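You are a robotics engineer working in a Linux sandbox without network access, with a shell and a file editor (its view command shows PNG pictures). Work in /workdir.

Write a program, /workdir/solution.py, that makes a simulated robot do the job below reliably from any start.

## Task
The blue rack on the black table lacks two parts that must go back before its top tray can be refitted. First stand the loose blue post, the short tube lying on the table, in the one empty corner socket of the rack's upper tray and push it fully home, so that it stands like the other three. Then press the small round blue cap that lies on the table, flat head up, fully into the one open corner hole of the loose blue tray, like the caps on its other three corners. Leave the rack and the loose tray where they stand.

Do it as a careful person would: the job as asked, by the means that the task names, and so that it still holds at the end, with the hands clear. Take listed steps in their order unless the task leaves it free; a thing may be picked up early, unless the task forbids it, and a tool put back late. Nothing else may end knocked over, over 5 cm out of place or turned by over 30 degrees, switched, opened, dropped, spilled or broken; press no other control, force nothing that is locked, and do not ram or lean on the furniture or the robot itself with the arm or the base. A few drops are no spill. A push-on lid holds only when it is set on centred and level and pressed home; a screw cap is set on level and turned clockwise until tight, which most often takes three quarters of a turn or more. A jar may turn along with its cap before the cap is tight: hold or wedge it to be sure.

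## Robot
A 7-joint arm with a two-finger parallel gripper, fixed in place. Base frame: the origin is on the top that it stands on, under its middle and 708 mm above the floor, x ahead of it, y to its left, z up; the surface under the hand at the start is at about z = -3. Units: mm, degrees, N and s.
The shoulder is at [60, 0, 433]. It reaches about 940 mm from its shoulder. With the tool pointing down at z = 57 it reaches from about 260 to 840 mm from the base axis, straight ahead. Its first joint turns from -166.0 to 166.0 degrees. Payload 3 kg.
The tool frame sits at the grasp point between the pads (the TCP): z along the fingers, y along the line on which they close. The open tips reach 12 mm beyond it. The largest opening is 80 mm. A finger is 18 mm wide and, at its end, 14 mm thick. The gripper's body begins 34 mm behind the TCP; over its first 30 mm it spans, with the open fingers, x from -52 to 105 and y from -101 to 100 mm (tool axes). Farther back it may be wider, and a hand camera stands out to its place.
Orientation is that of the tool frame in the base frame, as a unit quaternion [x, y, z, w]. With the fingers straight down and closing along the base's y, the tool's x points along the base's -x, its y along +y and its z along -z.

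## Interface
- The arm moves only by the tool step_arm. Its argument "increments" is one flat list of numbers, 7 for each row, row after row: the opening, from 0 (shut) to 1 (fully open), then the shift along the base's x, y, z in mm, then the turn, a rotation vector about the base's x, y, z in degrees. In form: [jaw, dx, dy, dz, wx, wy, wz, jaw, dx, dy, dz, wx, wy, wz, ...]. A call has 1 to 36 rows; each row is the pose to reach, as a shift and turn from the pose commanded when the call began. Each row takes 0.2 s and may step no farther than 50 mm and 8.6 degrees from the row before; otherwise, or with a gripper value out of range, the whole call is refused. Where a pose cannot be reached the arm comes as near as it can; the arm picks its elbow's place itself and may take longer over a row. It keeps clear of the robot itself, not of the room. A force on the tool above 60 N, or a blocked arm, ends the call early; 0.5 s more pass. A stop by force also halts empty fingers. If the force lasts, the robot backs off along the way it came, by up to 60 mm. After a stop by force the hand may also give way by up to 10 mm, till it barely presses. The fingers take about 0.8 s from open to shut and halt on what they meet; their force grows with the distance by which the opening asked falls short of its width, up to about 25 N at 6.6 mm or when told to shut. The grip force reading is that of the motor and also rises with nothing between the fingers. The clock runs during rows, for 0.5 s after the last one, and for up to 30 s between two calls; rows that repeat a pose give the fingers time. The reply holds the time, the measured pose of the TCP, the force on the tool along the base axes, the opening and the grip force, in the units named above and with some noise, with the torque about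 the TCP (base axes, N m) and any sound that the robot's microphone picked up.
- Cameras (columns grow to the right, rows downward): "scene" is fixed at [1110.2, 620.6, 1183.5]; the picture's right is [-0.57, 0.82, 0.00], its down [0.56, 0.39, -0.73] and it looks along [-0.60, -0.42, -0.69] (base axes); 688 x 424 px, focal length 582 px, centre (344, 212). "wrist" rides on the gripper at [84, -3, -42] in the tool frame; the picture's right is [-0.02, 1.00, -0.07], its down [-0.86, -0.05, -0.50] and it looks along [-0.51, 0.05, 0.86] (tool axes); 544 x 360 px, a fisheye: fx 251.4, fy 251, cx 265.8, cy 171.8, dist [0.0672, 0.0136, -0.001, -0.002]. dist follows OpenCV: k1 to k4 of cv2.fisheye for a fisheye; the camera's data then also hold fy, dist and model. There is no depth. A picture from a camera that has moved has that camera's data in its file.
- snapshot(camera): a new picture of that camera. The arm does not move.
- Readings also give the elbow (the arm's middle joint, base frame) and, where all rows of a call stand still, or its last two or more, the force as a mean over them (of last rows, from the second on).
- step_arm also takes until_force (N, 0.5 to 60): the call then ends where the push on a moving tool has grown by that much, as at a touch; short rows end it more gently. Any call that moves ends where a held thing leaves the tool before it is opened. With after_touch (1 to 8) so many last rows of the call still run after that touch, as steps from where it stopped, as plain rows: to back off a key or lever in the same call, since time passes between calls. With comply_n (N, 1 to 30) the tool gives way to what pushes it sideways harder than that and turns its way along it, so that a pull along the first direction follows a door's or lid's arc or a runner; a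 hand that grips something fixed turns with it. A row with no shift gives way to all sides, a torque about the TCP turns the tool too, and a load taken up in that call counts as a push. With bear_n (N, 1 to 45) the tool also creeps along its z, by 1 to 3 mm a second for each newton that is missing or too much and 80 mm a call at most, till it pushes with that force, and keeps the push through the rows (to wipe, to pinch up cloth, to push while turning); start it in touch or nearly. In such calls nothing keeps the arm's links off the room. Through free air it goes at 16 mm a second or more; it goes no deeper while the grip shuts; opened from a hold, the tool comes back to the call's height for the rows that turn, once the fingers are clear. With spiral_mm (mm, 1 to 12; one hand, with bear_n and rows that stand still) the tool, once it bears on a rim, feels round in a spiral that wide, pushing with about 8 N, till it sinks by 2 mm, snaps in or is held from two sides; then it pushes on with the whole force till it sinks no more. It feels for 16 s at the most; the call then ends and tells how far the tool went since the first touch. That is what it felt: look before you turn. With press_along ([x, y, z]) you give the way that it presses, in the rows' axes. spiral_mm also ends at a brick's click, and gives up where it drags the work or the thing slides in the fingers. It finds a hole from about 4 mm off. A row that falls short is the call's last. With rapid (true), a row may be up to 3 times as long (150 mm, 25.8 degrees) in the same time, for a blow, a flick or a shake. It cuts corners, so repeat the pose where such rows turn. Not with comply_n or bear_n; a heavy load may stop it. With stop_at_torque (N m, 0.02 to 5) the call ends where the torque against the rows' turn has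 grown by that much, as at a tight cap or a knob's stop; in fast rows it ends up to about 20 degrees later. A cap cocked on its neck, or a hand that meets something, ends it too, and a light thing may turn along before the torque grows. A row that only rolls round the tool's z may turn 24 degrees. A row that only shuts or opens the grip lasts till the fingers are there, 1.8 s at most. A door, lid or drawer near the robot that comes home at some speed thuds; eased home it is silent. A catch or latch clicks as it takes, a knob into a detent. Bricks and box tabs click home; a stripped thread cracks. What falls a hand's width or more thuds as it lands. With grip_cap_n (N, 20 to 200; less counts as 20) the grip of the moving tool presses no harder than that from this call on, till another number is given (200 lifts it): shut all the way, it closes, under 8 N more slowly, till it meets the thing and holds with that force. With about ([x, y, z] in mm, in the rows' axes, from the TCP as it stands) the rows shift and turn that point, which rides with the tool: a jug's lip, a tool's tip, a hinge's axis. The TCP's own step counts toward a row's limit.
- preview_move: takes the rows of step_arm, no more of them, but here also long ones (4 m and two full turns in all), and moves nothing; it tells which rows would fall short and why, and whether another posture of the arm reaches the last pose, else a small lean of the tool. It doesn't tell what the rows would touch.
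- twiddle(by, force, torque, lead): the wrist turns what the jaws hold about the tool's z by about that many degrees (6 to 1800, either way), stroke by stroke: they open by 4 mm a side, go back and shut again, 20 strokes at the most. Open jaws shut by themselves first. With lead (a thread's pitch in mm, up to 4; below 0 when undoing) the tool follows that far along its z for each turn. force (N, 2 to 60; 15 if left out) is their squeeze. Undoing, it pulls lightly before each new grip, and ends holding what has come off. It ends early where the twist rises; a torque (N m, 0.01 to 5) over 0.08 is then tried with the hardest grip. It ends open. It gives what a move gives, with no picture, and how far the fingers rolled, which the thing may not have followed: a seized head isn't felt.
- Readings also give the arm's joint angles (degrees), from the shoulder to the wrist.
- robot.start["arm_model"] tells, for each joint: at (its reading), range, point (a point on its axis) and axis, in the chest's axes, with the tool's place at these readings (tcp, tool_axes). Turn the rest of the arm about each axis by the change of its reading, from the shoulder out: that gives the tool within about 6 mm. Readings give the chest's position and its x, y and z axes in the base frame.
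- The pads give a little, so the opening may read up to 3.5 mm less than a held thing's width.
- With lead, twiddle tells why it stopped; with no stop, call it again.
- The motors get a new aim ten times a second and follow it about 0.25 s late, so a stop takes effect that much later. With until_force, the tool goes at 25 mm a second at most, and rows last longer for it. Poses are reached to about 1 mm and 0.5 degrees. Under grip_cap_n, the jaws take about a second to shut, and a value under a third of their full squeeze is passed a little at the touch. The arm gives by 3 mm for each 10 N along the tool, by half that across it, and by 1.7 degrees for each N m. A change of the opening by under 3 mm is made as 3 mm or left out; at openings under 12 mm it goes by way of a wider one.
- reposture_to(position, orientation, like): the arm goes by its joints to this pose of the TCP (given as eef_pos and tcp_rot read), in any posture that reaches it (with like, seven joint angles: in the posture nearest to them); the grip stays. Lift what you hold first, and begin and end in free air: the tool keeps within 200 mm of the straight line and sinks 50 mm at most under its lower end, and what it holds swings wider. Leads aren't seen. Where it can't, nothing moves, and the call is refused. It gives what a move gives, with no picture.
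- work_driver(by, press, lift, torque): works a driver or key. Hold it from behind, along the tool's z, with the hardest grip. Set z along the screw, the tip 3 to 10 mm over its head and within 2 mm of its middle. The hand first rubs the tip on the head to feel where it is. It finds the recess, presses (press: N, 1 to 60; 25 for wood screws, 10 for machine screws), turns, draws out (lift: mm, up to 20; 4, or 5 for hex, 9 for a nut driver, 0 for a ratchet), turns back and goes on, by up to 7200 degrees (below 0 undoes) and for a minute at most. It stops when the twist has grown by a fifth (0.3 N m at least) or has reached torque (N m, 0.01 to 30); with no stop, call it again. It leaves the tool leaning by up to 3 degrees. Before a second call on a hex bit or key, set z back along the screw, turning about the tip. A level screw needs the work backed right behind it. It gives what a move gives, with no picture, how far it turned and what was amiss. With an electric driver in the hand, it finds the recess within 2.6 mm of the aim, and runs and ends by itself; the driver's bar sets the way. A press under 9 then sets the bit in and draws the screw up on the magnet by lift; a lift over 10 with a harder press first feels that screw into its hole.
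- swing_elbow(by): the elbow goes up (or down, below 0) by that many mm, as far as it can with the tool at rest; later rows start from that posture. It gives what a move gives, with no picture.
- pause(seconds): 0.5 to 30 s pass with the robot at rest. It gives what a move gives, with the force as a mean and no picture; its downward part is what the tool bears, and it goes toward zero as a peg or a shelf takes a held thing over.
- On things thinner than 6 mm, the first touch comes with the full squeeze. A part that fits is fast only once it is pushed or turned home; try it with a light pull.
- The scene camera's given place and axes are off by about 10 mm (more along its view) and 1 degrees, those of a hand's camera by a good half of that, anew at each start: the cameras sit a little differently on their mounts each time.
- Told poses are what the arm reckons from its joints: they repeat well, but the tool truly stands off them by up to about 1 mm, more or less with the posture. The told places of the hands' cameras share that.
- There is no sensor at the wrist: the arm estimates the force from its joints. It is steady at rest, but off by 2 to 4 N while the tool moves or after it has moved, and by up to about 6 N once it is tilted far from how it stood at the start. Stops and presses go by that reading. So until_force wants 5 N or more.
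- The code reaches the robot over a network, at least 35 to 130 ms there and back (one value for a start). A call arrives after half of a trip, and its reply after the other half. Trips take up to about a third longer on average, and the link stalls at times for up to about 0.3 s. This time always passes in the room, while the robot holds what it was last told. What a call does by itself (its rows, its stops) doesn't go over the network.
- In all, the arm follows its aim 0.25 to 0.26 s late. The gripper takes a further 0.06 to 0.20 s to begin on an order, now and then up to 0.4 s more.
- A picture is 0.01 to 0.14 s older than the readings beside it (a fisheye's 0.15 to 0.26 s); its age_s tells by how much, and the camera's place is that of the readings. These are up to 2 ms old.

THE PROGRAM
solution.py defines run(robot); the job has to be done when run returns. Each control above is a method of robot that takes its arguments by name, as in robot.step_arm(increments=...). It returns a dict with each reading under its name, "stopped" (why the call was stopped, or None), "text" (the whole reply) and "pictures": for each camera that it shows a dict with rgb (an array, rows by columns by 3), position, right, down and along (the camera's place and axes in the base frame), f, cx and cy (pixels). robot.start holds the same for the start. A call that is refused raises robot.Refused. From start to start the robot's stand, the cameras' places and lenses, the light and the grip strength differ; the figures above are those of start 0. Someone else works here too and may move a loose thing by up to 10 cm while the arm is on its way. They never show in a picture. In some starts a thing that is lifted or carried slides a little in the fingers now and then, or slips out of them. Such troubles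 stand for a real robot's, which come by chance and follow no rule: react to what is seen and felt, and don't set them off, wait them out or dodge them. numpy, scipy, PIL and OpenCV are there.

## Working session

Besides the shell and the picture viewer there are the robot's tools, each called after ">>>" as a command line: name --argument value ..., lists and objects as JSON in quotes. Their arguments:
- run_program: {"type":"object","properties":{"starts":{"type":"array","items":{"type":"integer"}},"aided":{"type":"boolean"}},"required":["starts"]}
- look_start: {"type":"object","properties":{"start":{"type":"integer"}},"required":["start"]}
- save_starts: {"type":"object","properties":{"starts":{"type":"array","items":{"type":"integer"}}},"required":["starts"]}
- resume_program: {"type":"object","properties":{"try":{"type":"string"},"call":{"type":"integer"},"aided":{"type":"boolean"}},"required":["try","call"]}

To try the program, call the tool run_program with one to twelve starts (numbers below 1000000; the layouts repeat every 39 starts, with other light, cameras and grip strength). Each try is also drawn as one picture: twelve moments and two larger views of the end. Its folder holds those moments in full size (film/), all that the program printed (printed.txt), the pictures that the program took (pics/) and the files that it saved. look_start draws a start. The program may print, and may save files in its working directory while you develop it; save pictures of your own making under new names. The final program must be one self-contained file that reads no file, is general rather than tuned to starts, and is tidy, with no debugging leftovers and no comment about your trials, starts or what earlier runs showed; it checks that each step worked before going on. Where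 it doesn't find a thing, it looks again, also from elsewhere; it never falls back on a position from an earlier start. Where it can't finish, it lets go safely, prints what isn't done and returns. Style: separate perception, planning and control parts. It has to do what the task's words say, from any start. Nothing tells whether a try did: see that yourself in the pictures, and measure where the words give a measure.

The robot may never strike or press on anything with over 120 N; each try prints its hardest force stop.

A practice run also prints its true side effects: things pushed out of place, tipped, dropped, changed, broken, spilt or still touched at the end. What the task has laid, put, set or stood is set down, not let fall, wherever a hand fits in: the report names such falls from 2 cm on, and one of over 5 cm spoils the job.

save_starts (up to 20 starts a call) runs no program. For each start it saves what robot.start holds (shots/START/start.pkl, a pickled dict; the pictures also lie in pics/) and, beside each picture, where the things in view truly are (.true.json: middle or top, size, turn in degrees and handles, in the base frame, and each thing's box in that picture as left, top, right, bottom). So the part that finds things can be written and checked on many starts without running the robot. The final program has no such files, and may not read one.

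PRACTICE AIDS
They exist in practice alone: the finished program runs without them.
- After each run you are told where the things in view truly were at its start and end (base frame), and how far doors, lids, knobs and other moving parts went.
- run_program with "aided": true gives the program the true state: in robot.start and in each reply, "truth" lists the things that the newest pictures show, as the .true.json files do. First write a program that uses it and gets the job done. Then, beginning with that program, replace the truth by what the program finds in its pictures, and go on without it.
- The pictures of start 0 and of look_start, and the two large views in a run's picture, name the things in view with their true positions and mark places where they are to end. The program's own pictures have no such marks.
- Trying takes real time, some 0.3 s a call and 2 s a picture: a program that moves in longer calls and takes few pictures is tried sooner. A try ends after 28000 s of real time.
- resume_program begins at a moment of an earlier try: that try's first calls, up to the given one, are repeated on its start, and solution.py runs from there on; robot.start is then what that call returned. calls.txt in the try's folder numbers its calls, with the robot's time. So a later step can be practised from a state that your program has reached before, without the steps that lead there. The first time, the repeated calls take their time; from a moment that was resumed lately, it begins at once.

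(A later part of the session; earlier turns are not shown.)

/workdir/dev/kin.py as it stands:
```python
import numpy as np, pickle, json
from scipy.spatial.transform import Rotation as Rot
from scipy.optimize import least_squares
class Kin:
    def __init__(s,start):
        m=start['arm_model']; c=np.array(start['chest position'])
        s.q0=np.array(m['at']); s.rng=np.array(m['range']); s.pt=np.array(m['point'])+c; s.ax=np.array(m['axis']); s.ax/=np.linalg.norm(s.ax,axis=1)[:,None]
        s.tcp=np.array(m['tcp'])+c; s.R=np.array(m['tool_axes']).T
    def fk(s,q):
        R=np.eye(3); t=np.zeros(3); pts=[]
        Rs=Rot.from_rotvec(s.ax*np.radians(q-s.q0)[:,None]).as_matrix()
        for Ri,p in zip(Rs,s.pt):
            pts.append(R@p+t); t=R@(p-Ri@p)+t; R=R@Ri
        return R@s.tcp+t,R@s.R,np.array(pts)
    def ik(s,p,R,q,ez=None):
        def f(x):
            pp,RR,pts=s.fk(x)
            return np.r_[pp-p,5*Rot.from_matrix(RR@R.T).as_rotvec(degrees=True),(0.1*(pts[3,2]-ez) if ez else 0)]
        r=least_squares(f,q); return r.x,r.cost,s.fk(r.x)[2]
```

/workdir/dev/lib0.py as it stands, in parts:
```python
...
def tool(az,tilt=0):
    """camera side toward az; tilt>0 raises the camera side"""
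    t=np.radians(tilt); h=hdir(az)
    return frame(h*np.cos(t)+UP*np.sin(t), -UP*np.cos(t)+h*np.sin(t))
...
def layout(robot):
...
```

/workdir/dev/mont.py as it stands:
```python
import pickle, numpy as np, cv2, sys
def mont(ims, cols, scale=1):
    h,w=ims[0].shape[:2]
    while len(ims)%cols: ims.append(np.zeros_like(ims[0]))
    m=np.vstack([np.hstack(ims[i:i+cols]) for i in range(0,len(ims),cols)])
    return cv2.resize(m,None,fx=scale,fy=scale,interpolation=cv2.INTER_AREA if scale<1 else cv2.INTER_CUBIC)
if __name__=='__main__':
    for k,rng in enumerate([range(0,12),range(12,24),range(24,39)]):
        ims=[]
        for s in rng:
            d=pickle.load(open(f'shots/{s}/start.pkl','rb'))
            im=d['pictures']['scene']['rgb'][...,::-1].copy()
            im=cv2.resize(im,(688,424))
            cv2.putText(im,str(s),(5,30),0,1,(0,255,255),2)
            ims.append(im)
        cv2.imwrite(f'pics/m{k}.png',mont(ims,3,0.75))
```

View /workdir/pics/v.png

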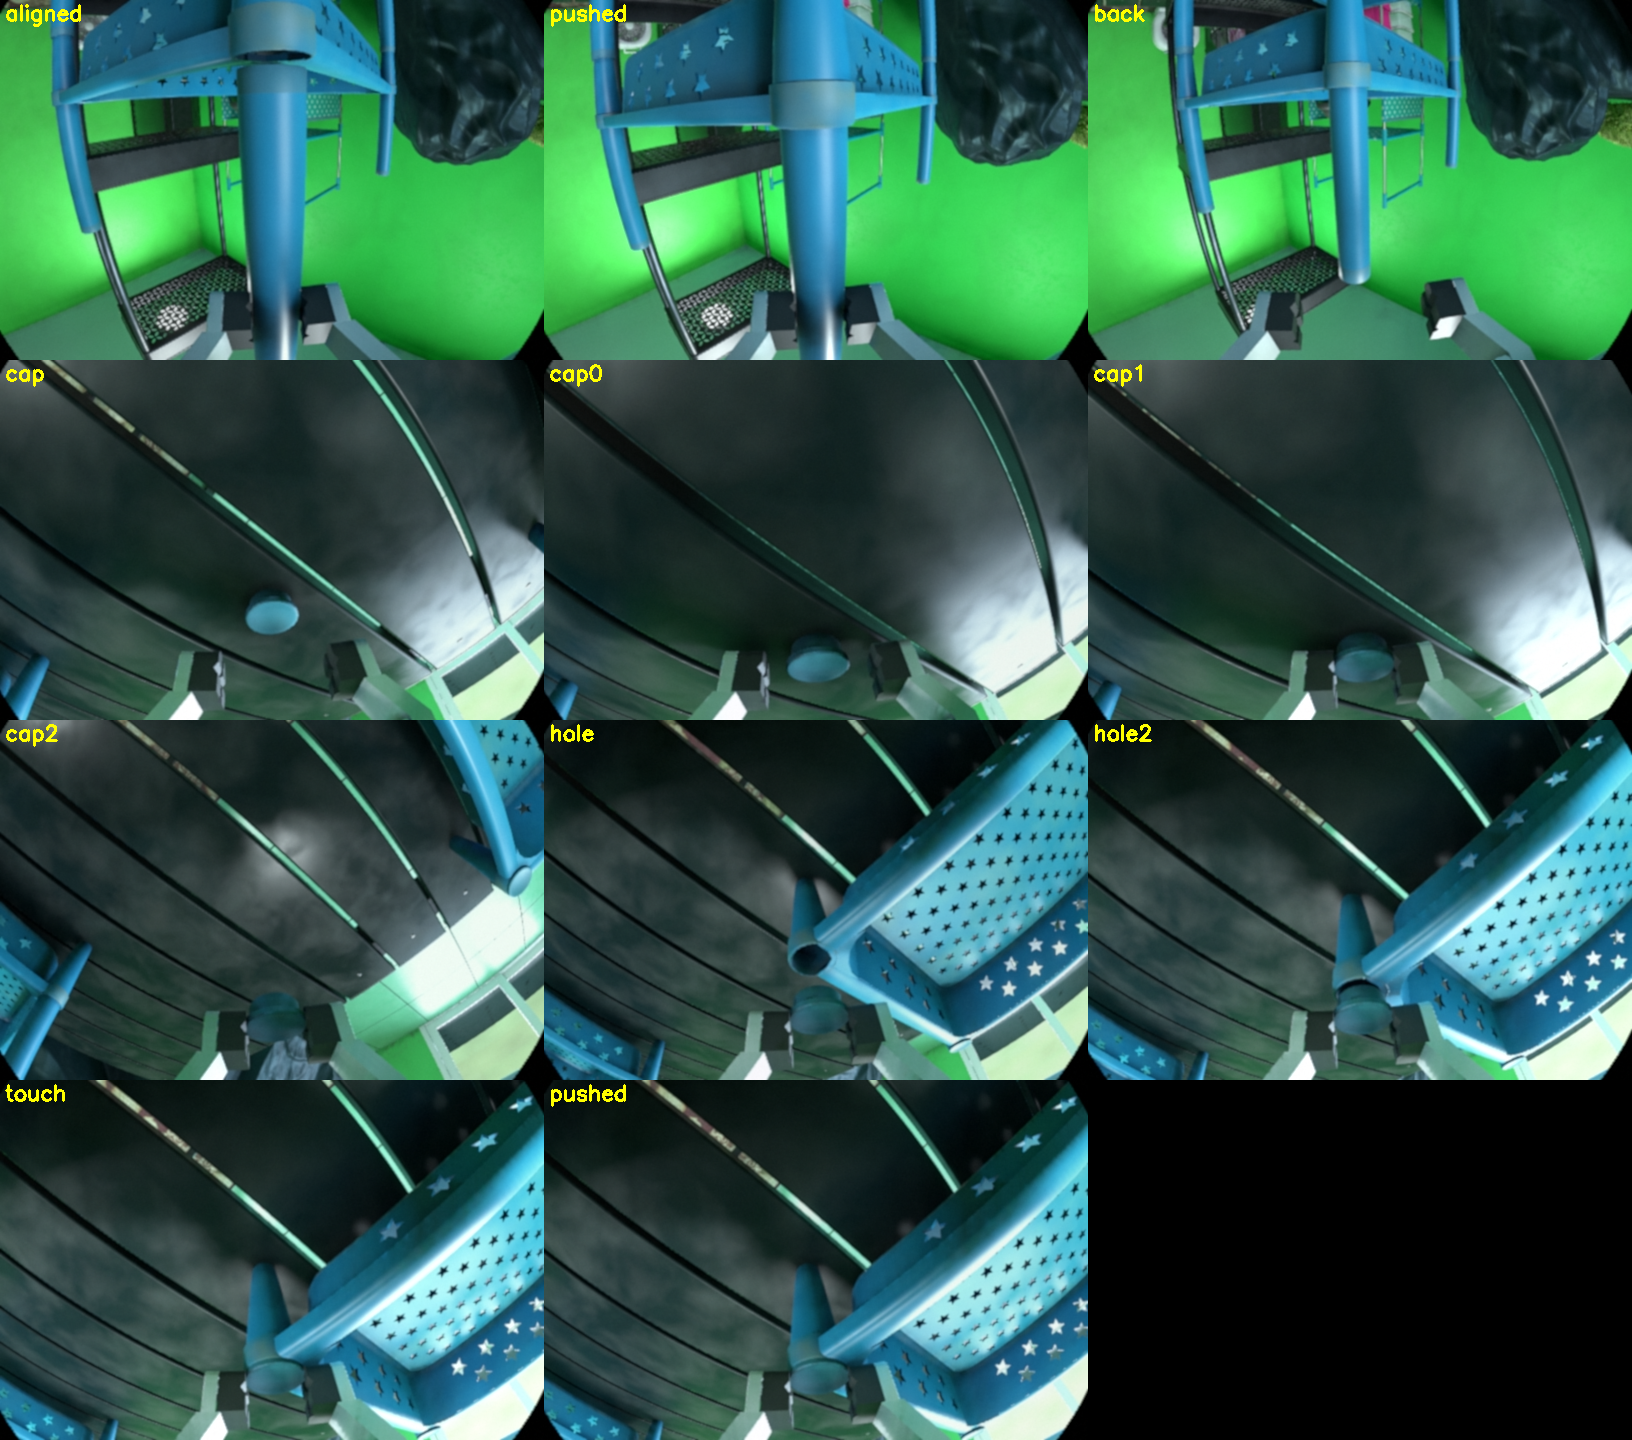

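```bash
cd /workdir; R=runs/008_start0; python3 -c "
import pickle
S=pickle.load(open('$R/shots.pkl','rb'))
print(S[-1]['last']['text']);print(S[-2]['last']['stopped'])"; ls $R/film
```

```text
time: 70.8
eef_pos: [262.3, 182.7, 77.7]
tcp_rot: [0.056, 0.998, -0.001, 0.002]
contact_force: [1.2, -0.5, 3.4]
mean force: [-0.16, -2.56, 8.35]
torque: [0.1, 0.2, -0.14]
finger_gap: 21.8
finger_force: 25.2
joint angles: [66.7, 33.5, -33.7, 164.3, -54.2, -21.9, 96.2]
elbow: [193.9, 195.1, 659.1]
joints allow a turn about the tool's z of: [140.0, -320.0]
chest position: [-0.1, 0.0, 432.9]
chest axes: [[1.0, 0.0, 0.0], [0.0, 1.0, 0.0], [0.0, 0.0, 1.0]]
stops so far: 4, the hardest at 67 N
stopped in row 4: the force on the tool passed its limit at 67 N (the readings are from after the stop); the commanded pose is now the measured one
stopped in row 16: the force on the tool changed by as much as was asked; the commanded pose now lies on the row's line, as far along as the tool got
00_17s.png
01_23s.png
02_29s.png
03_36s.png
04_41s.png
05_47s.png
06_47s.png
07_52s.png
08_57s.png
09_63s.png
10_69s.png
11_71s.png
```

View /workdir/runs/008_start0/film.png

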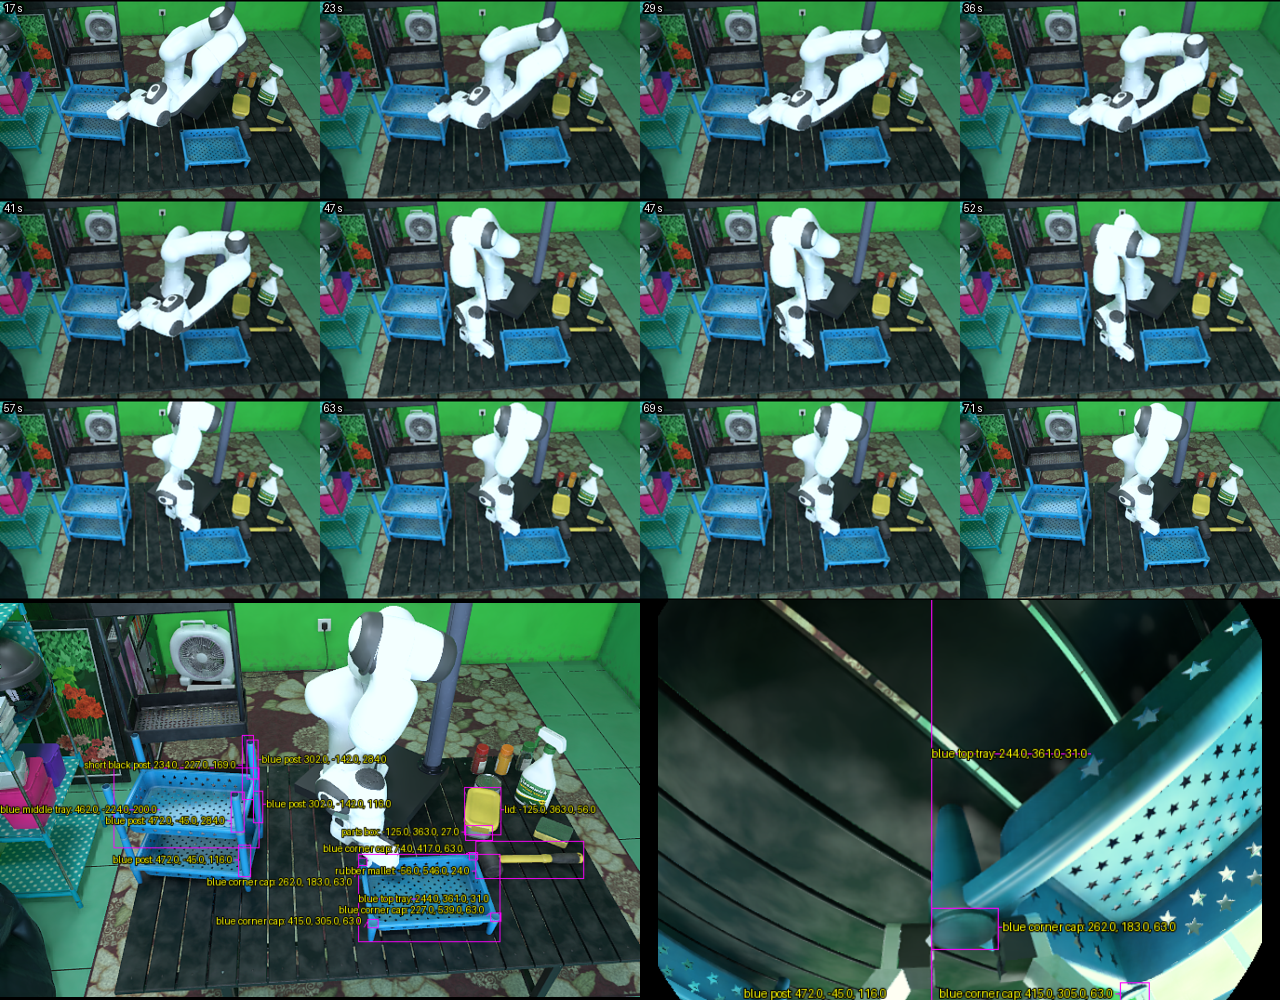

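```bash
cd /workdir; cat > /tmp/a.py <<'E'
import sys; sys.path.insert(0,'dev')
from kin import *; from lib0 import *
np.set_printoptions(suppress=True,precision=0,linewidth=200)
# pole position from scene pictures
def ray(s,u,v):
    p=pickle.load(open(f'shots/{s}/start.pkl','rb'))['pictures']['scene']
    d=p['along']+p['right']*(u-p['cx'])/p['f']+p['down']*(v-p['cy'])/p['f']; return p['position']+d*(100-p['position'][2])/d[2]
print('pole',ray(0,467,180),ray(3,328/.75,(450-318)/.75),ray(6,355/.75,(760-636)/.75),ray(17,(1435-1032)/.75,(517-318)/.75))
print('plate',ray(0,317,196),ray(0,425,250),ray(6,218/.75,(790-636)/.75),ray(6,342/.75,(818-636)/.75),ray(6,368/.75,(757-636)/.75))
class Rb: pass
for s in (13,0):
    d=pickle.load(open(f'shots/{s}/start.pkl','rb')); d['truth']=json.load(open(f'shots/{s}/pics/000_scene.true.json'))['things']
    rb=Rb(); rb.start=d; yaw,W=layout(rb); K=Kin(d)
    for name,p,R in (('hole',W(98,150,82),tool(yaw-45,0)),('post',W(120,277,15),tool(yaw-90,15))):
        print(s,name,p)
        q=np.array([-59.4, -35.1, 128.5, 161.5, 100.0, 27.2, 24.5])
        q,c,pts=K.ik(p,R,q)
        for sgn in (1,-1):
            x=q.copy(); prev=None
            for i in range(25):
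                def f(x):
                    pp,RR,_=K.fk(x); return np.r_[pp-p,5*Rot.from_matrix(RR@R.T).as_rotvec(degrees=True)]
                J=np.array([(f(x+e*.01)-f(x))/.01 for e in np.eye(7)]).T
                n=np.linalg.svd(J)[2][-1]
                n=n*(sgn*np.sign(n[4]) if prev is None else np.sign(n@prev)); prev=n
                x,c,pts=K.ik(p,R,x+6*n)
                if i%4==0: print('  ',x,'m',np.minimum(x-K.rng[:,0],K.rng[:,1]-x).min().round(),'elb',pts[3],'wr',pts[4])
E
python3 /tmp/a.py
```

```text
pole [-141.  180.  100.] [-154.  195.  100.] [-184.  164.  100.] [-164.  170.  100.]
plate [ 161. -133.  100.] [169. 214. 100.] [ 182. -169.  100.] [154. 218. 100.] [-224.  200.  100.]
13 hole [200. 194.  75.]
   [-55. -38. 140. 161. 116.  26. -29.] m 13.0 elb [-35. 232. 642.] wr [122. 234. 282.]
   [-71. -33. 151. 159. 118.  17. -38.] m 13.0 elb [ 24. 232. 660.] wr [129. 245. 282.]
   [-87. -30. 163. 157. 123.  10. -48.] m 1.0 elb [ 73. 227. 668.] wr [139. 257. 282.]
   [-101.  -29.  173.  154.  132.    5.  -61.] m -9.0 elb [113. 219. 669.] wr [155. 270. 282.]
   [-111.  -30.  178.  151.  143.    1.  -77.] m -14.0 elb [144. 211. 667.] wr [178. 279. 282.]
   [-118.  -30.  181.  149.  157.   -1.  -96.] m -17.0 elb [168. 203. 665.] wr [206. 282. 282.]
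   [-123.  -31.  181.  148.  170.   -2. -115.] m -17.0 elb [185. 195. 663.] wr [234. 275. 282.]
   [-48. -42. 135. 162. 115.  32. -25.] m 12.0 elb [-69. 229. 627.] wr [119. 229. 282.]
   [-34. -53. 128. 164. 116.  44. -17.] m 10.0 elb [-139.  212.  582.] wr [115. 218. 282.]
   [-22. -66. 125. 165. 119.  58. -10.] m 9.0 elb [-200.  178.  518.] wr [113. 206. 282.]
   [-11. -79. 126. 167. 123.  72.  -2.] m 7.0 elb [-240.  128.  443.] wr [112. 195. 282.]
   [ -1. -92. 130. 169. 130.  85.   6.] m 5.0 elb [-253.   67.  368.] wr [113. 182. 282.]
   [  11. -103.  137.  170.  138.   96.   15.] m -4.0 elb [-239.    1.  302.] wr [116. 168. 282.]
   [  22. -111.  147.  172.  148.  104.   25.] m -12.0 elb [-206.  -61.  254.] wr [121. 154. 282.]
13 post [277.  91.   8.]
   [-86. -62. 137. 155. 116.  60. -15.] m 19.0 elb [ 97. 310. 530.] wr [273. 127. 230.]
   [-73. -73. 132. 156. 121.  73.  -9.] m 18.0 elb [ 27. 323. 470.] wr [264. 121. 230.]
   [-61. -86. 132. 158. 128.  86.  -1.] m 13.0 elb [-39. 310. 402.] wr [255. 113. 231.]
   [-50. -98. 135. 160. 137.  98.   8.] m 1.0 elb [-93. 271. 334.] wr [246. 103. 230.]
   [ -38. -108.  141.  161.  147.  107.   18.] m -9.0 elb [-131.  214.  277.] wr [239.  90. 230.]
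   [ -26. -115.  149.  162.  159.  113.   29.] m -16.0 elb [-153.  149.  235.] wr [233.  74. 228.]
   [ -13. -120.  160.  163.  172.  116.   40.] m -21.0 elb [-162.   81.  207.] wr [230.  58. 225.]
   [-93. -57. 140. 154. 114.  53. -18.] m 20.0 elb [130. 295. 554.] wr [277. 130. 230.]
   [-108.  -48.  149.  153.  112.   41.  -24.] m 15.0 elb [190. 255. 590.] wr [284. 133. 229.]
   [-125.  -43.  160.  152.  110.   30.  -30.] m 4.0 elb [238. 209. 610.] wr [292. 136. 228.]
   [-141.  -41.  173.  150.  110.   20.  -35.] m -9.0 elb [277. 160. 618.] wr [301. 139. 226.]
   [-158.  -41.  186.  148.  112.   11.  -43.] m -22.0 elb [307. 110. 616.] wr [312. 140. 225.]
   [-172.  -44.  196.  145.  119.    3.  -55.] m -32.0 elb [330.  62. 606.] wr [330. 140. 221.]
   [-179.  -47.  200.  142.  131.   -2.  -72.] m -36.0 elb [343.  31. 594.] wr [355. 133. 215.]
0 hole [263. 186.  79.]
   [ -19.   35.   37.  157. -107.   21.  127.] m -8.0 elb [299. -30. 653.] wr [308. 110. 286.]
   [ -34.   43.   48.  158. -108.   32.  121.] m -2.0 elb [308. -94. 624.] wr [300. 106. 286.]
   [ -47.   55.   55.  160. -110.   46.  116.] m 3.0 elb [ 305. -163.  575.] wr [292. 103. 286.]
   [ -58.   69.   58.  161. -114.   60.  110.] m 9.0 elb [ 285. -225.  507.] wr [284. 100. 286.]
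   [ -67.   83.   58.  163. -119.   74.  103.] m 11.0 elb [ 248. -267.  427.] wr [274.  98. 286.]
   [ -77.   97.   55.  164. -125.   88.   96.] m 2.0 elb [ 196. -284.  347.] wr [263.  98. 286.]
   [ -87.  109.   49.  166. -134.  100.   88.] m -10.0 elb [ 136. -277.  278.] wr [250.  99. 286.]
   [ -11.   33.   30.  156. -108.   17.  130.] m -11.0 elb [293.  -2. 661.] wr [312. 112. 286.]
   [   6.   29.   17.  155. -110.    9.  136.] m -17.0 elb [280.  45. 670.] wr [320. 119. 286.]
   [  21.   29.    4.  152. -115.    2.  146.] m -27.0 elb [267.  85. 671.] wr [330. 129. 286.]
   [  32.   29.   -4.  149. -126.   -2.  161.] m -42.0 elb [255. 116. 668.] wr [342. 148. 286.]
   [  38.   31.   -6.  146. -140.   -5.  179.] m -60.0 elb [249. 134. 663.] wr [350. 174. 286.]
   [  40.   31.   -5.  143. -155.   -6.  197.] m -78.0 elb [243. 146. 660.] wr [349. 203. 286.]
   [  42.   32.   -2.  142. -170.   -7.  216.] m -97.0 elb [238. 155. 658.] wr [339. 229. 286.]
0 post [325.  73.  12.]
   [-93. -64. 132. 151. 112.  62. -10.] m 23.0 elb [137. 305. 520.] wr [319. 106. 234.]
   [-81. -77. 128. 152. 118.  76.  -5.] m 22.0 elb [ 76. 325. 456.] wr [311. 102. 235.]
   [-71. -90. 127. 153. 125.  89.   2.] m 9.0 elb [ 17. 320. 383.] wr [303.  95. 235.]
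   [ -60. -103.  130.  155.  134.  101.   10.] m -4.0 elb [-33. 289. 312.] wr [294.  86. 234.]
   [ -49. -114.  135.  157.  145.  111.   20.] m -15.0 elb [-71. 238. 252.] wr [286.  75. 233.]
   [ -37. -122.  144.  158.  156.  117.   30.] m -23.0 elb [-95. 179. 208.] wr [278.  61. 232.]
   [ -25. -128.  154.  159.  169.  120.   40.] m -29.0 elb [-109.  117.  179.] wr [274.  46. 229.]
   [-100.  -59.  136.  150.  109.   55.  -13.] m 24.0 elb [166. 287. 547.] wr [322. 108. 234.]
   [-114.  -49.  145.  149.  105.   43.  -17.] m 19.0 elb [218. 241. 588.] wr [328. 111. 234.]
   [-130.  -43.  157.  148.  102.   31.  -21.] m 7.0 elb [258. 189. 611.] wr [333. 113. 233.]
   [-146.  -40.  170.  147.  100.   21.  -24.] m -6.0 elb [288. 137. 622.] wr [338. 114. 233.]
   [-163.  -40.  184.  147.   98.   12.  -27.] m -20.0 elb [312.  85. 623.] wr [342. 115. 232.]
   [-179.  -42.  198.  146.   97.    2.  -31.] m -34.0 elb [330.  29. 614.] wr [348. 116. 231.]
   [-192.  -47.  208.  143.  102.   -7.  -41.] m -44.0 elb [342. -21. 596.] wr [364. 117. 229.]
```

>>> save_starts --starts '[39,50,89,1000,50011]'

```text
shots/39: start.pkl, pics/000_scene.true.json, pics/000_wrist.true.json
shots/50: start.pkl, pics/000_scene.true.json, pics/000_wrist.true.json
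shots/89: start.pkl, pics/000_scene.true.json, pics/000_wrist.true.json
shots/1000: start.pkl, pics/000_scene.true.json, pics/000_wrist.true.json
shots/50011: start.pkl, pics/000_scene.true.json, pics/000_wrist.true.json
```

```bash
cd /workdir; python3 - <<'E'
import pickle, json
for s in (39,50,89,1000,50011):
    d=pickle.load(open(f'shots/{s}/start.pkl','rb'))
    T=json.load(open(f'shots/{s}/pics/000_scene.true.json'))['things']
    print(s,s%39,d['eef_pos'],d['pictures']['scene']['position'],[(t['centre'],t['size']) for t in T[:2]],{tuple(t['size']) for t in T if t['name'] in('blue post','blue corner cap')})
E
```

```text
39 0 [427.8, 228.9, 429.7] [1161.7  243.4  756.7] [([462.0, -224.0, 200.0], [222.0, 326.0, 70.0]), ([245.0, 364.0, 32.0], [222.0, 326.0, 70.0])] {(24.0, 24.0, 10.0), (20.0, 20.0, 126.0)}
50 11 [480.0, 42.5, 453.5] [1114.1  243.   849.9] [([513.0, -304.0, 196.0], [222.0, 326.0, 70.0]), ([273.0, 275.0, 28.0], [222.0, 326.0, 70.0])] {(24.0, 24.0, 10.0), (20.0, 20.0, 126.0)}
89 11 [394.1, 166.6, 421.1] [1093.4 -374.6  853.4] [([513.0, -304.0, 196.0], [222.0, 326.0, 70.0]), ([273.0, 275.0, 28.0], [222.0, 326.0, 70.0])] {(24.0, 24.0, 10.0), (20.0, 20.0, 126.0)}
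1000 25 [396.4, 246.8, 373.8] [1203.7 -156.8  793.2] [([572.0, -141.0, 194.0], [222.0, 326.0, 70.0]), ([276.0, 412.0, 26.0], [222.0, 326.0, 70.0])] {(24.0, 24.0, 10.0), (20.0, 20.0, 126.0)}
50011 13 [510.2, -152.7, 432.9] [327.1 765.6 955.9] [([453.0, -185.0, 196.0], [222.0, 326.0, 70.0]), ([158.0, 368.0, 28.0], [222.0, 326.0, 70.0])] {(20.0, 20.0, 126.0)}
```

```bash
cd /workdir; cat > /tmp/a.py <<'E'
import sys; sys.path.insert(0,'dev')
import pickle,cv2,numpy as np
from mont import mont
def blue(rgb):
    r,g,b=cv2.split(cv2.GaussianBlur(rgb,(0,0),0.7).astype(np.float32))
    sat=(b-r)/(b+r+40)
    hue=(b-r)/(np.maximum(g-r,0)+4)
    return np.clip((sat-.12)/.12,0,1)*np.clip((hue-.65)/.25,0,1)
ims=[]
for s in (3,7,17,21,30,32,38,33):
    d=pickle.load(open(f'shots/{s}/start.pkl','rb'))
    for c in ('scene','wrist'):
        rgb=d['pictures'][c]['rgb']
        ims+= [cv2.resize(rgb[...,::-1],(400,250),interpolation=cv2.INTER_AREA),cv2.resize(cv2.cvtColor((blue(rgb)*255).astype(np.uint8),cv2.COLOR_GRAY2BGR),(400,250),interpolation=cv2.INTER_AREA)]
cv2.imwrite('pics/v.png',mont(ims,4,.8))
E
python3 /tmp/a.py
```

```text
(no output)
```

View /workdir/pics/v.png

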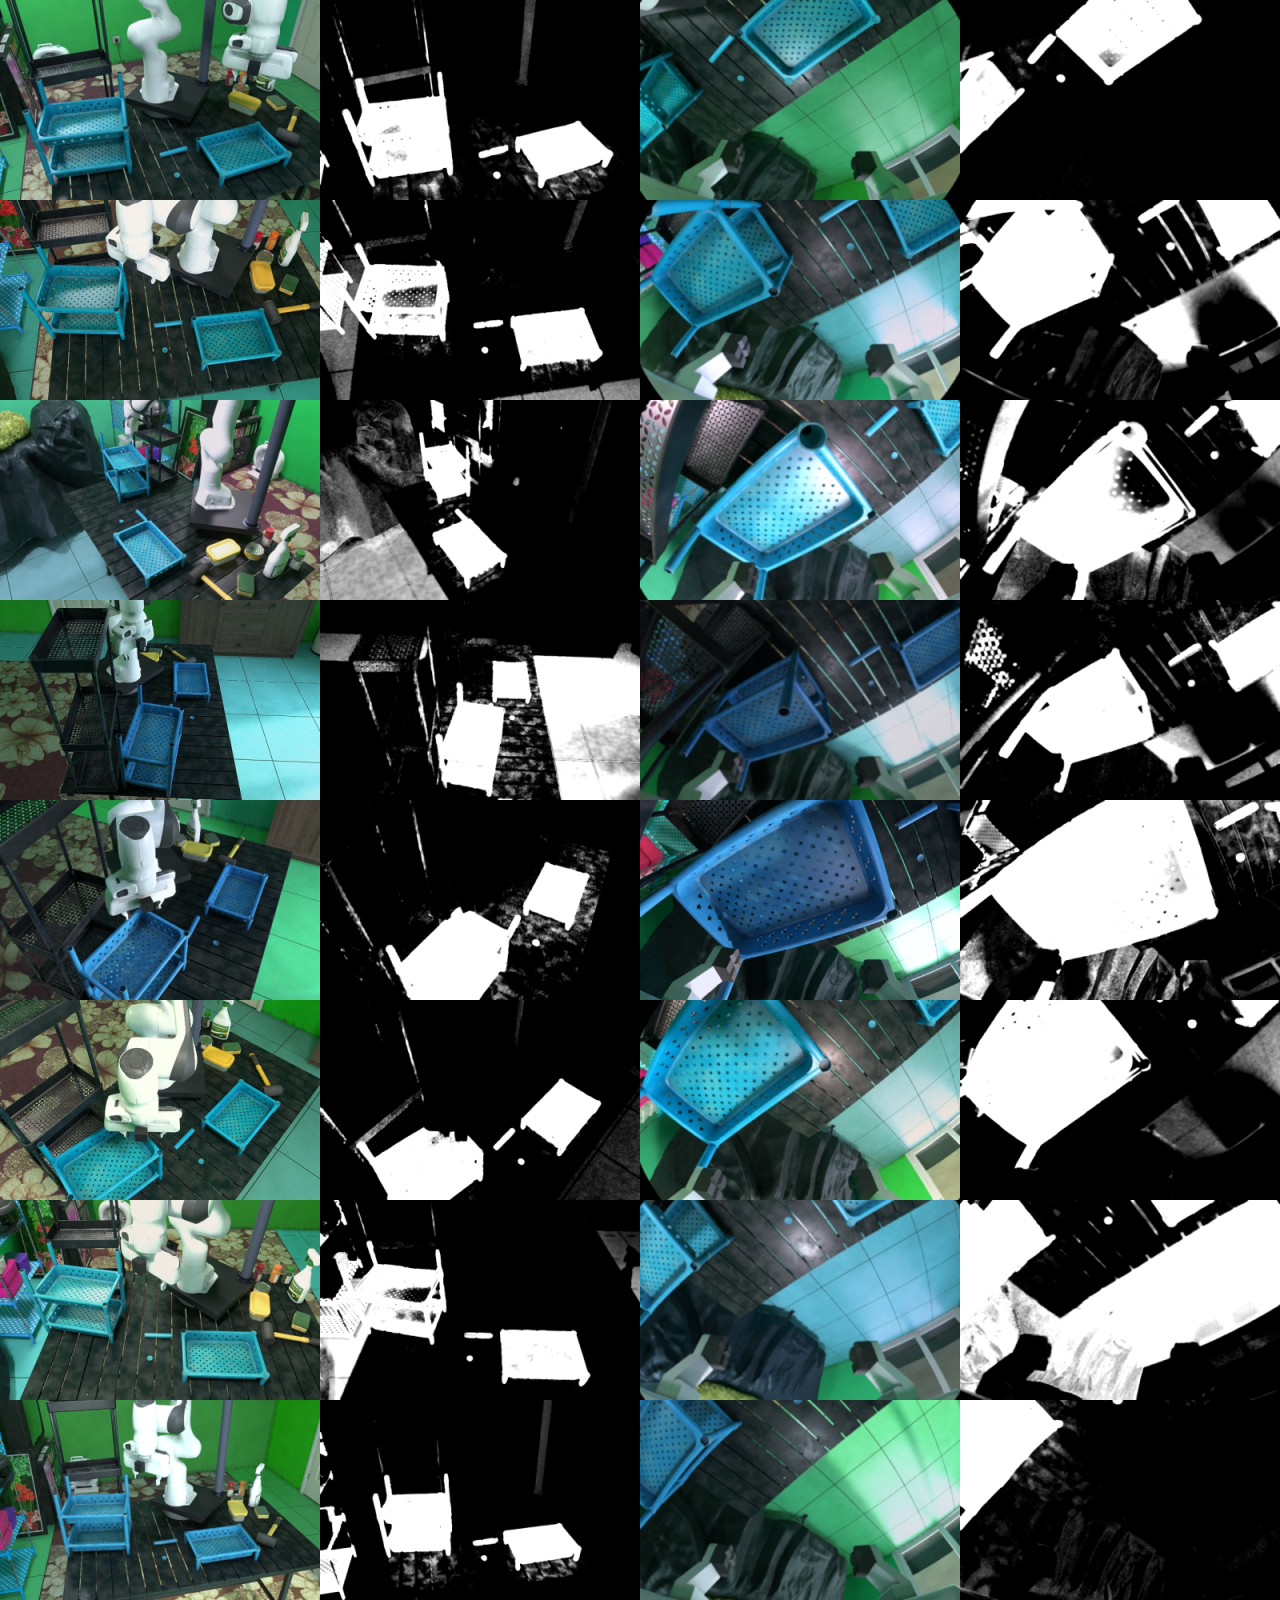

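```bash
cd /workdir; mkdir -p src; cat > src/0_head.py <<'E'
"""Refit the blue rack's missing post and the loose tray's missing cap.

Perception finds the parts in pictures, planning chooses grasps and arm
postures, control moves the arm, and the job ties them together and checks
each step. Units are mm, degrees and N, in the robot's base frame.
"""
import copy
from dataclasses import dataclass, replace

import cv2
import numpy as np
from scipy.ndimage import gaussian_filter1d, map_coordinates
from scipy.optimize import least_squares, minimize
from scipy.spatial.transform import Rotation

# The parts.
CORNERS = np.array([[98.0, 150.0], [-98.0, 150.0], [-98.0, -150.0], [98.0, -150.0]])
TRAY_HEIGHT = 70.0
RACK_HEIGHT = 238.0
BOSS_RADIUS = 13.0
HOLE_RADIUS = 10.7
SOCKET_DEPTH = 14.0
POST_LENGTH = 126.0
POST_RADIUS = 9.8
CAP_RADIUS = 12.0
CAP_HEIGHT = 10.4
CAP_HEAD = 2.4

# The robot and its table.
TABLE_GUESS = -3.0
TIP_REACH = 12.0
FINGER_HALF_WIDTH = 9.0
MAX_GAP = 80.0

UP = np.array([0.0, 0.0, 1.0])


class Setback(Exception):
    """A step did not work; the job may look again and repeat it."""


# --------------------------------------------------------------------------
# Geometry
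# --------------------------------------------------------------------------

def unit(vectors):
    vectors = np.asarray(vectors, float)
    return vectors / np.maximum(np.linalg.norm(vectors, axis=-1, keepdims=True), 1e-9)


def level(vector):
    return np.asarray(vector, float) * [1.0, 1.0, 0.0]


def at_height(point, z):
    return np.array([point[0], point[1], z])


def heading(angle):
    return np.array([np.cos(np.radians(angle)), np.sin(np.radians(angle)), 0.0])


def bearing(vector):
    return np.degrees(np.arctan2(vector[1], vector[0]))


def rotation(rotvec):
    return Rotation.from_rotvec(rotvec, degrees=True).as_matrix()


def rotvec(matrix):
    return Rotation.from_matrix(matrix).as_rotvec(degrees=True)


def angle_between(a, b):
    return np.degrees(np.arccos(np.clip(unit(a) @ unit(b), -1.0, 1.0)))


def hand_axes(side, lean=0.0):
    """Tool axes, fingers down, camera toward the bearing `side` and raised by `lean`."""
    across = heading(side - 90.0)
    return rotation(across * lean) @ np.column_stack([heading(side), across, -UP])


@dataclass
class Pose:
    position: np.ndarray
    axes: np.ndarray

    def to_base(self, points):
        return np.asarray(points) @ self.axes.T + self.position

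    def to_local(self, points):
        return (np.asarray(points) - self.position) @ self.axes

    def shifted(self, shift):
        return Pose(self.position + shift, self.axes)


E
cat > src/1_coarse.py <<'E'
# --------------------------------------------------------------------------
# Perception: cameras
# --------------------------------------------------------------------------

def blueness(rgb):
    """How much each pixel looks like the blue plastic, from 0 to 1."""
    red, green, blue = cv2.split(cv2.GaussianBlur(rgb, (0, 0), 0.7))
    hue = (blue - red) / (np.maximum(green - red, 0) + 4)
    strength = (blue - red) / (blue + red + 60) * np.clip((hue - 0.6) / 0.3, 0, 1)
    typical = max(np.percentile(strength, 98), 0.3)
    return np.clip((strength / typical - 0.25) / 0.4, 0, 1).astype(np.float32)


class View:
    """A picture with its lens and the pose of its camera."""

    def __init__(self, picture):
        self.rgb = np.asarray(picture["rgb"], np.float32)
        self.blue = blueness(self.rgb)
        self.focal = np.array([picture["f"], picture.get("fy", picture["f"])])
        self.centre = np.array([picture["cx"], picture["cy"]])
        self.dist = picture["dist"] if picture.get("model") == "fisheye" else None
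        axes = np.column_stack([picture["right"], picture["down"], picture["along"]])
        self.told = self.pose = Pose(np.asarray(picture["position"], float), axes)

    @property
    def eye(self):
        return self.pose.position

    def mounted(self, mount):
        """This view with a shift and a turn (camera axes) added to its told pose."""
        view = copy.copy(self)
        view.pose = Pose(self.told.to_base(mount[:3]), self.told.axes @ rotation(mount[3:]))
        return view

    def project(self, points):
        local = self.pose.to_local(points)
        if self.dist is None:
            scale = 1.0 / np.maximum(local[..., 2], 1.0)
        else:
            aside = np.maximum(np.hypot(local[..., 0], local[..., 1]), 1e-9)
            angle = np.minimum(np.arctan2(aside, local[..., 2]), 1.5)
            scale = angle * np.polyval([*self.dist[::-1], 1.0], angle ** 2) / aside
        return local[..., :2] * scale[..., None] * self.focal + self.centre

    def shows(self, pixels, margin=2):
        size = np.array(self.blue.shape[::-1])
        inside = np.all((pixels >= margin) & (pixels <= size - 1 - margin), axis=-1)
        if self.dist is not None:
            inside &= np.linalg.norm((pixels - self.centre) / self.focal, axis=-1) < 1.12
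        return inside

    def sample(self, image, points):
        """The values of `image` where the points appear; NaN outside the picture."""
        pixels = self.project(points)
        return np.where(self.shows(pixels), interpolate(image, pixels), np.nan)

    def cast(self, points, z):
        """Where the sight lines through the points meet the height z."""
        sight = np.asarray(points) - self.eye
        return self.eye + sight * (z - self.eye[2]) / np.minimum(sight[..., 2:], -1.0)


def interpolate(image, pixels):
    return map_coordinates(image, [pixels[..., 1], pixels[..., 0]], order=1, mode="nearest")


class Plan:
    """A view redrawn to scale on a level square."""

    def __init__(self, view, middle, reach, cell):
        steps = np.arange(-reach, reach + cell / 2, cell)
        x, y = np.meshgrid(steps, steps)
        self.view, self.cell, self.z = view, cell, middle[2]
        self.points = np.dstack([x, y, np.zeros_like(x)]) + middle
        blue = view.sample(view.blue, self.points)
        self.seen = np.isfinite(blue).astype(np.float32)
        self.blue = np.nan_to_num(blue).astype(np.float32)

    def silhouette(self, solids):
        """The cells that some convex solids (point sets) hide from the camera."""
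        mask = np.zeros(self.blue.shape, np.uint8)
        for solid in solids:
            cells = (self.view.cast(solid, self.z) - self.points[0, 0])[:, :2] / self.cell
            hull = cv2.convexHull(np.round(cells * 16).astype(np.int32))
            cv2.fillConvexPoly(mask, hull, 255, cv2.LINE_AA, 4)
        return mask.astype(np.float32) / 255

    def stencil(self, reach, yaw=0.0):
        """Coordinates of a small square of cells, in axes turned by `yaw`."""
        count = int(np.ceil(reach / self.cell))
        x, y = np.meshgrid(*[np.arange(-count, count + 1) * self.cell] * 2)
        cos, sin, _ = heading(yaw)
        return x * cos + y * sin, y * cos - x * sin

    def mean_blue(self, stencil, unseen):
        """Mean blueness under a stencil laid on each cell; unseen cells count as `unseen`."""
        image = self.blue * self.seen + unseen * (1 - self.seen)
        kernel = stencil.astype(np.float32) / stencil.sum()
        return cv2.filter2D(image, -1, kernel, borderType=cv2.BORDER_REPLICATE)

    def peak(self, scores):
        index = np.unravel_index(np.argmax(scores), scores.shape)
        return scores[index], self.points[index[-2:]], index[0]


# --------------------------------------------------------------------------
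# Perception: the rack and the loose tray
# --------------------------------------------------------------------------

@dataclass
class Shelf:
    """The loose tray or the rack: the middle of its top rim, its turn and its height."""
    top: np.ndarray
    yaw: float
    height: float

    @property
    def frame(self):
        return Pose(self.top, rotation(UP * self.yaw))

    def corners(self, inset=0.0, drop=0.0):
        flat = CORNERS - np.sign(CORNERS) * inset
        return self.frame.to_base(np.column_stack([flat, np.full(4, -drop)]))

    def outward(self, corner):
        """The bearing in which a corner points."""
        return self.yaw + bearing(np.sign(CORNERS[corner]))

    def solids(self):
        drops = (0.0, RACK_HEIGHT - TRAY_HEIGHT) if self.height > TRAY_HEIGHT else (0.0,)
        basins = [np.vstack([self.corners(-6, drop), self.corners(10, drop + 50)])
                  for drop in drops]
        return basins + [column(corner, -self.height, 9.0) for corner in self.corners()]


def column(end, rise, radius):
    ring = end + radius * np.array([heading(angle) for angle in range(0, 360, 45)])
    return np.vstack([ring, ring + UP * rise])


def outline_score(plan, shelf):
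    """How blue a shelf's silhouette is, less how blue the band around it is."""
    mask = plan.silhouette(shelf.solids())
    band = mask - cv2.GaussianBlur(mask, (0, 0), 14.0 / plan.cell)

    def mean(weights):
        seen = weights * plan.seen
        doubt = 0.2 * (weights.sum() - seen.sum()) + 1e-3
        return ((seen * plan.blue).sum() + 0.5 * doubt) / (seen.sum() + doubt)

    return (mean(mask) + mean(np.maximum(band, 0))) / 2 - mean(np.maximum(-band, 0))


def fit_shelf(view, guess, cell):
    """Shift and turn a guess until its silhouette fits; returns the score and the shelf."""
    plan = Plan(view, guess.top, 450.0, cell)

    def moved(change):
        return replace(guess, top=guess.top + level(change), yaw=guess.yaw + change[2] / 3)

    best = minimize(lambda change: -outline_score(plan, moved(change)), np.zeros(3),
                    method="Nelder-Mead",
                    options={"initial_simplex": np.vstack([np.zeros(3), 25 * np.eye(3)]),
                             "xatol": cell / 6, "fatol": 1e-3, "maxfev": 120})
    return -best.fun, moved(best.x)


def find_shelf(view, table, height, apart_from=None):
    """The best match for a shelf of that height within the arm's reach, or None."""
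    plan = Plan(view, np.array([300.0, 0.0, table + height]), 850.0, 10.0)
    if apart_from is not None:
        plan.blue *= 1 - plan.silhouette(apart_from.solids())
    yaws = np.arange(0.0, 180.0, 10.0)
    scores = []
    for yaw in yaws:
        x, y = plan.stencil(250.0, yaw)
        beyond = np.maximum(abs(x) - CORNERS[0, 0], abs(y) - CORNERS[0, 1]) - 6
        scores.append(plan.mean_blue(beyond < 0, 0.5)
                      - 0.7 * plan.mean_blue((beyond > 0) & (beyond < 35), 0.5))
    scores = np.array(scores)
    fits = []
    for _ in range(5):
        _, top, turn = plan.peak(scores)
        fits.append(fit_shelf(view, Shelf(top, yaws[turn], height), 7.0))
        alike = abs((yaws - yaws[turn] + 90) % 180 - 90) < 35
        near = np.linalg.norm(plan.points - top, axis=-1) < 80
        scores[alike[:, None, None] & near] = -1
    score, shelf = fit_shelf(view, max(fits, key=lambda fit: fit[0])[1], 3.0)
    shelf.score = score  # DEV
    return shelf if score > 0.45 else None


E
cat > dev/t1.py <<'E'
import sys,pickle,json,time,glob,numpy as np
exec(open('src/0_head.py').read()+open('src/1_coarse.py').read())
np.set_printoptions(suppress=True,precision=0)
for i,s in enumerate(sorted(int(p.split('/')[1]) for p in glob.glob('shots/*'))):
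    d=pickle.load(open(f'shots/{s}/start.pkl','rb')); T={t['name']:t for t in json.load(open(f'shots/{s}/pics/000_scene.true.json'))['things']}
    t0=time.time(); v=View(d['pictures']['scene'])
    rack=find_shelf(v,-3,RACK_HEIGHT); tray=find_shelf(v,-3,TRAY_HEIGHT,rack)
    o=f'{s} {time.time()-t0:.1f}s'
    for sh,n in((rack,'blue middle tray'),(tray,'blue top tray')):
        o+=' None' if sh is None else f" [{sh.score:.2f} {np.linalg.norm(sh.top[:2]-T[n]['centre'][:2]):.0f} {(sh.yaw-T[n]['yaw']+90)%180-90:.0f}]"
    print(o,end='\n' if i%3==2 else ' | ')
E
python3 dev/t1.py
```

```text
0 0.5s None [0.70 10 -0] | 1 0.6s [0.76 22 0] [0.73 26 -0] | 2 0.6s [0.80 4 -1] [0.82 9 -1]
3 0.6s [0.73 17 -1] [0.92 15 -0] | 4 0.5s [0.56 20 -1] [0.74 9 -1] | 5 0.6s [0.72 10 1] [0.78 9 -0]
6 0.5s [0.81 11 1] [0.81 7 1] | 7 0.5s None [0.84 17 -1] | 8 0.5s [0.86 30 -1] [0.85 37 -1]
9 0.5s [0.75 23 1] [0.80 27 -1] | 10 0.6s [0.81 6 -0] [0.82 18 1] | 11 0.6s [0.77 14 0] [0.82 7 1]
12 0.6s [0.79 12 -1] [0.82 20 -0] | 13 0.6s [0.79 15 0] [0.71 27 0] | 14 0.5s [0.72 22 2] [0.66 9 1]
15 0.6s [0.70 21 0] [0.66 21 1] | 16 0.5s [0.79 9 1] [0.74 12 0] | 17 0.5s [0.56 26 2] [0.63 17 -1]
18 0.6s [0.63 15 1] [0.69 8 0] | 19 0.6s [0.80 20 1] [0.84 25 0] | 20 0.5s None [0.86 14 -0]
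21 0.5s [0.81 12 -0] [0.79 14 -0] | 22 0.5s [0.82 18 1] [0.72 34 1] | 23 0.5s [0.82 27 -1] [0.85 37 0]
24 0.5s [0.81 15 1] [0.87 8 0] | 25 0.6s [0.75 13 -1] [0.69 19 -0] | 26 0.6s [0.71 19 2] [0.76 26 2]
27 0.5s [0.47 623 9] [0.51 1048 89] | 28 0.6s [0.57 39 1] [0.84 34 1] | 29 0.6s [0.78 5 0] [0.74 14 1]
30 0.5s [0.75 33 1] [0.82 24 1] | 31 0.5s [0.47 596 10] None | 32 0.6s [0.70 18 -0] [0.89 15 -0]
33 0.6s [0.81 7 0] [0.68 14 -0] | 34 0.5s [0.80 21 -0] [0.87 24 -0] | 35 0.6s [0.61 27 -0] [0.74 16 -0]
36 0.5s [0.70 19 -0] [0.75 39 -1] | 37 0.6s [0.82 3 1] [0.82 11 1] | 38 0.5s [0.48 608 8] None
39 0.6s [0.81 23 -1] [0.80 22 -1] | 50 0.6s [0.83 15 2] [0.68 20 0] | 89 0.5s [0.71 18 -2] [0.75 37 -1]
1000 0.6s [0.71 23 -1] [0.62 31 0] | 50011 0.6s [0.72 18 -0] [0.82 6 0] | 
```

```bash
cd /workdir; cat > /tmp/a.py <<'E'
import sys,pickle,json,time,glob,numpy as np
sys.path.insert(0,'dev')
from mont import mont
exec(open('src/0_head.py').read()+open('src/1_coarse.py').read())
ims=[]
for s in (0,7,20,27,31,38,17,4):
    d=pickle.load(open(f'shots/{s}/start.pkl','rb')); T={t['name']:t for t in json.load(open(f'shots/{s}/pics/000_scene.true.json'))['things']}
    v=View(d['pictures']['scene']); t=T['blue middle tray']
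    sc,sh=fit_shelf(v,Shelf(at_height(t['centre'],235),t['yaw'],238),3); print(s,round(sc,2))
    P=Plan(v,sh.top,450,3); im=cv2.cvtColor((P.blue*255).astype(np.uint8),cv2.COLOR_GRAY2BGR)
    c,_=cv2.findContours((P.silhouette(sh.solids())>.5).astype(np.uint8),cv2.RETR_LIST,cv2.CHAIN_APPROX_NONE); cv2.drawContours(im,c,-1,(0,0,255))
    ims+=[im]
cv2.imwrite('pics/v.png',mont(ims,4,1))
E
python3 /tmp/a.py
```

```text
0 0.63
7 0.71
20 0.71
27 0.59
31 0.54
38 0.52
17 0.56
4 0.56
```

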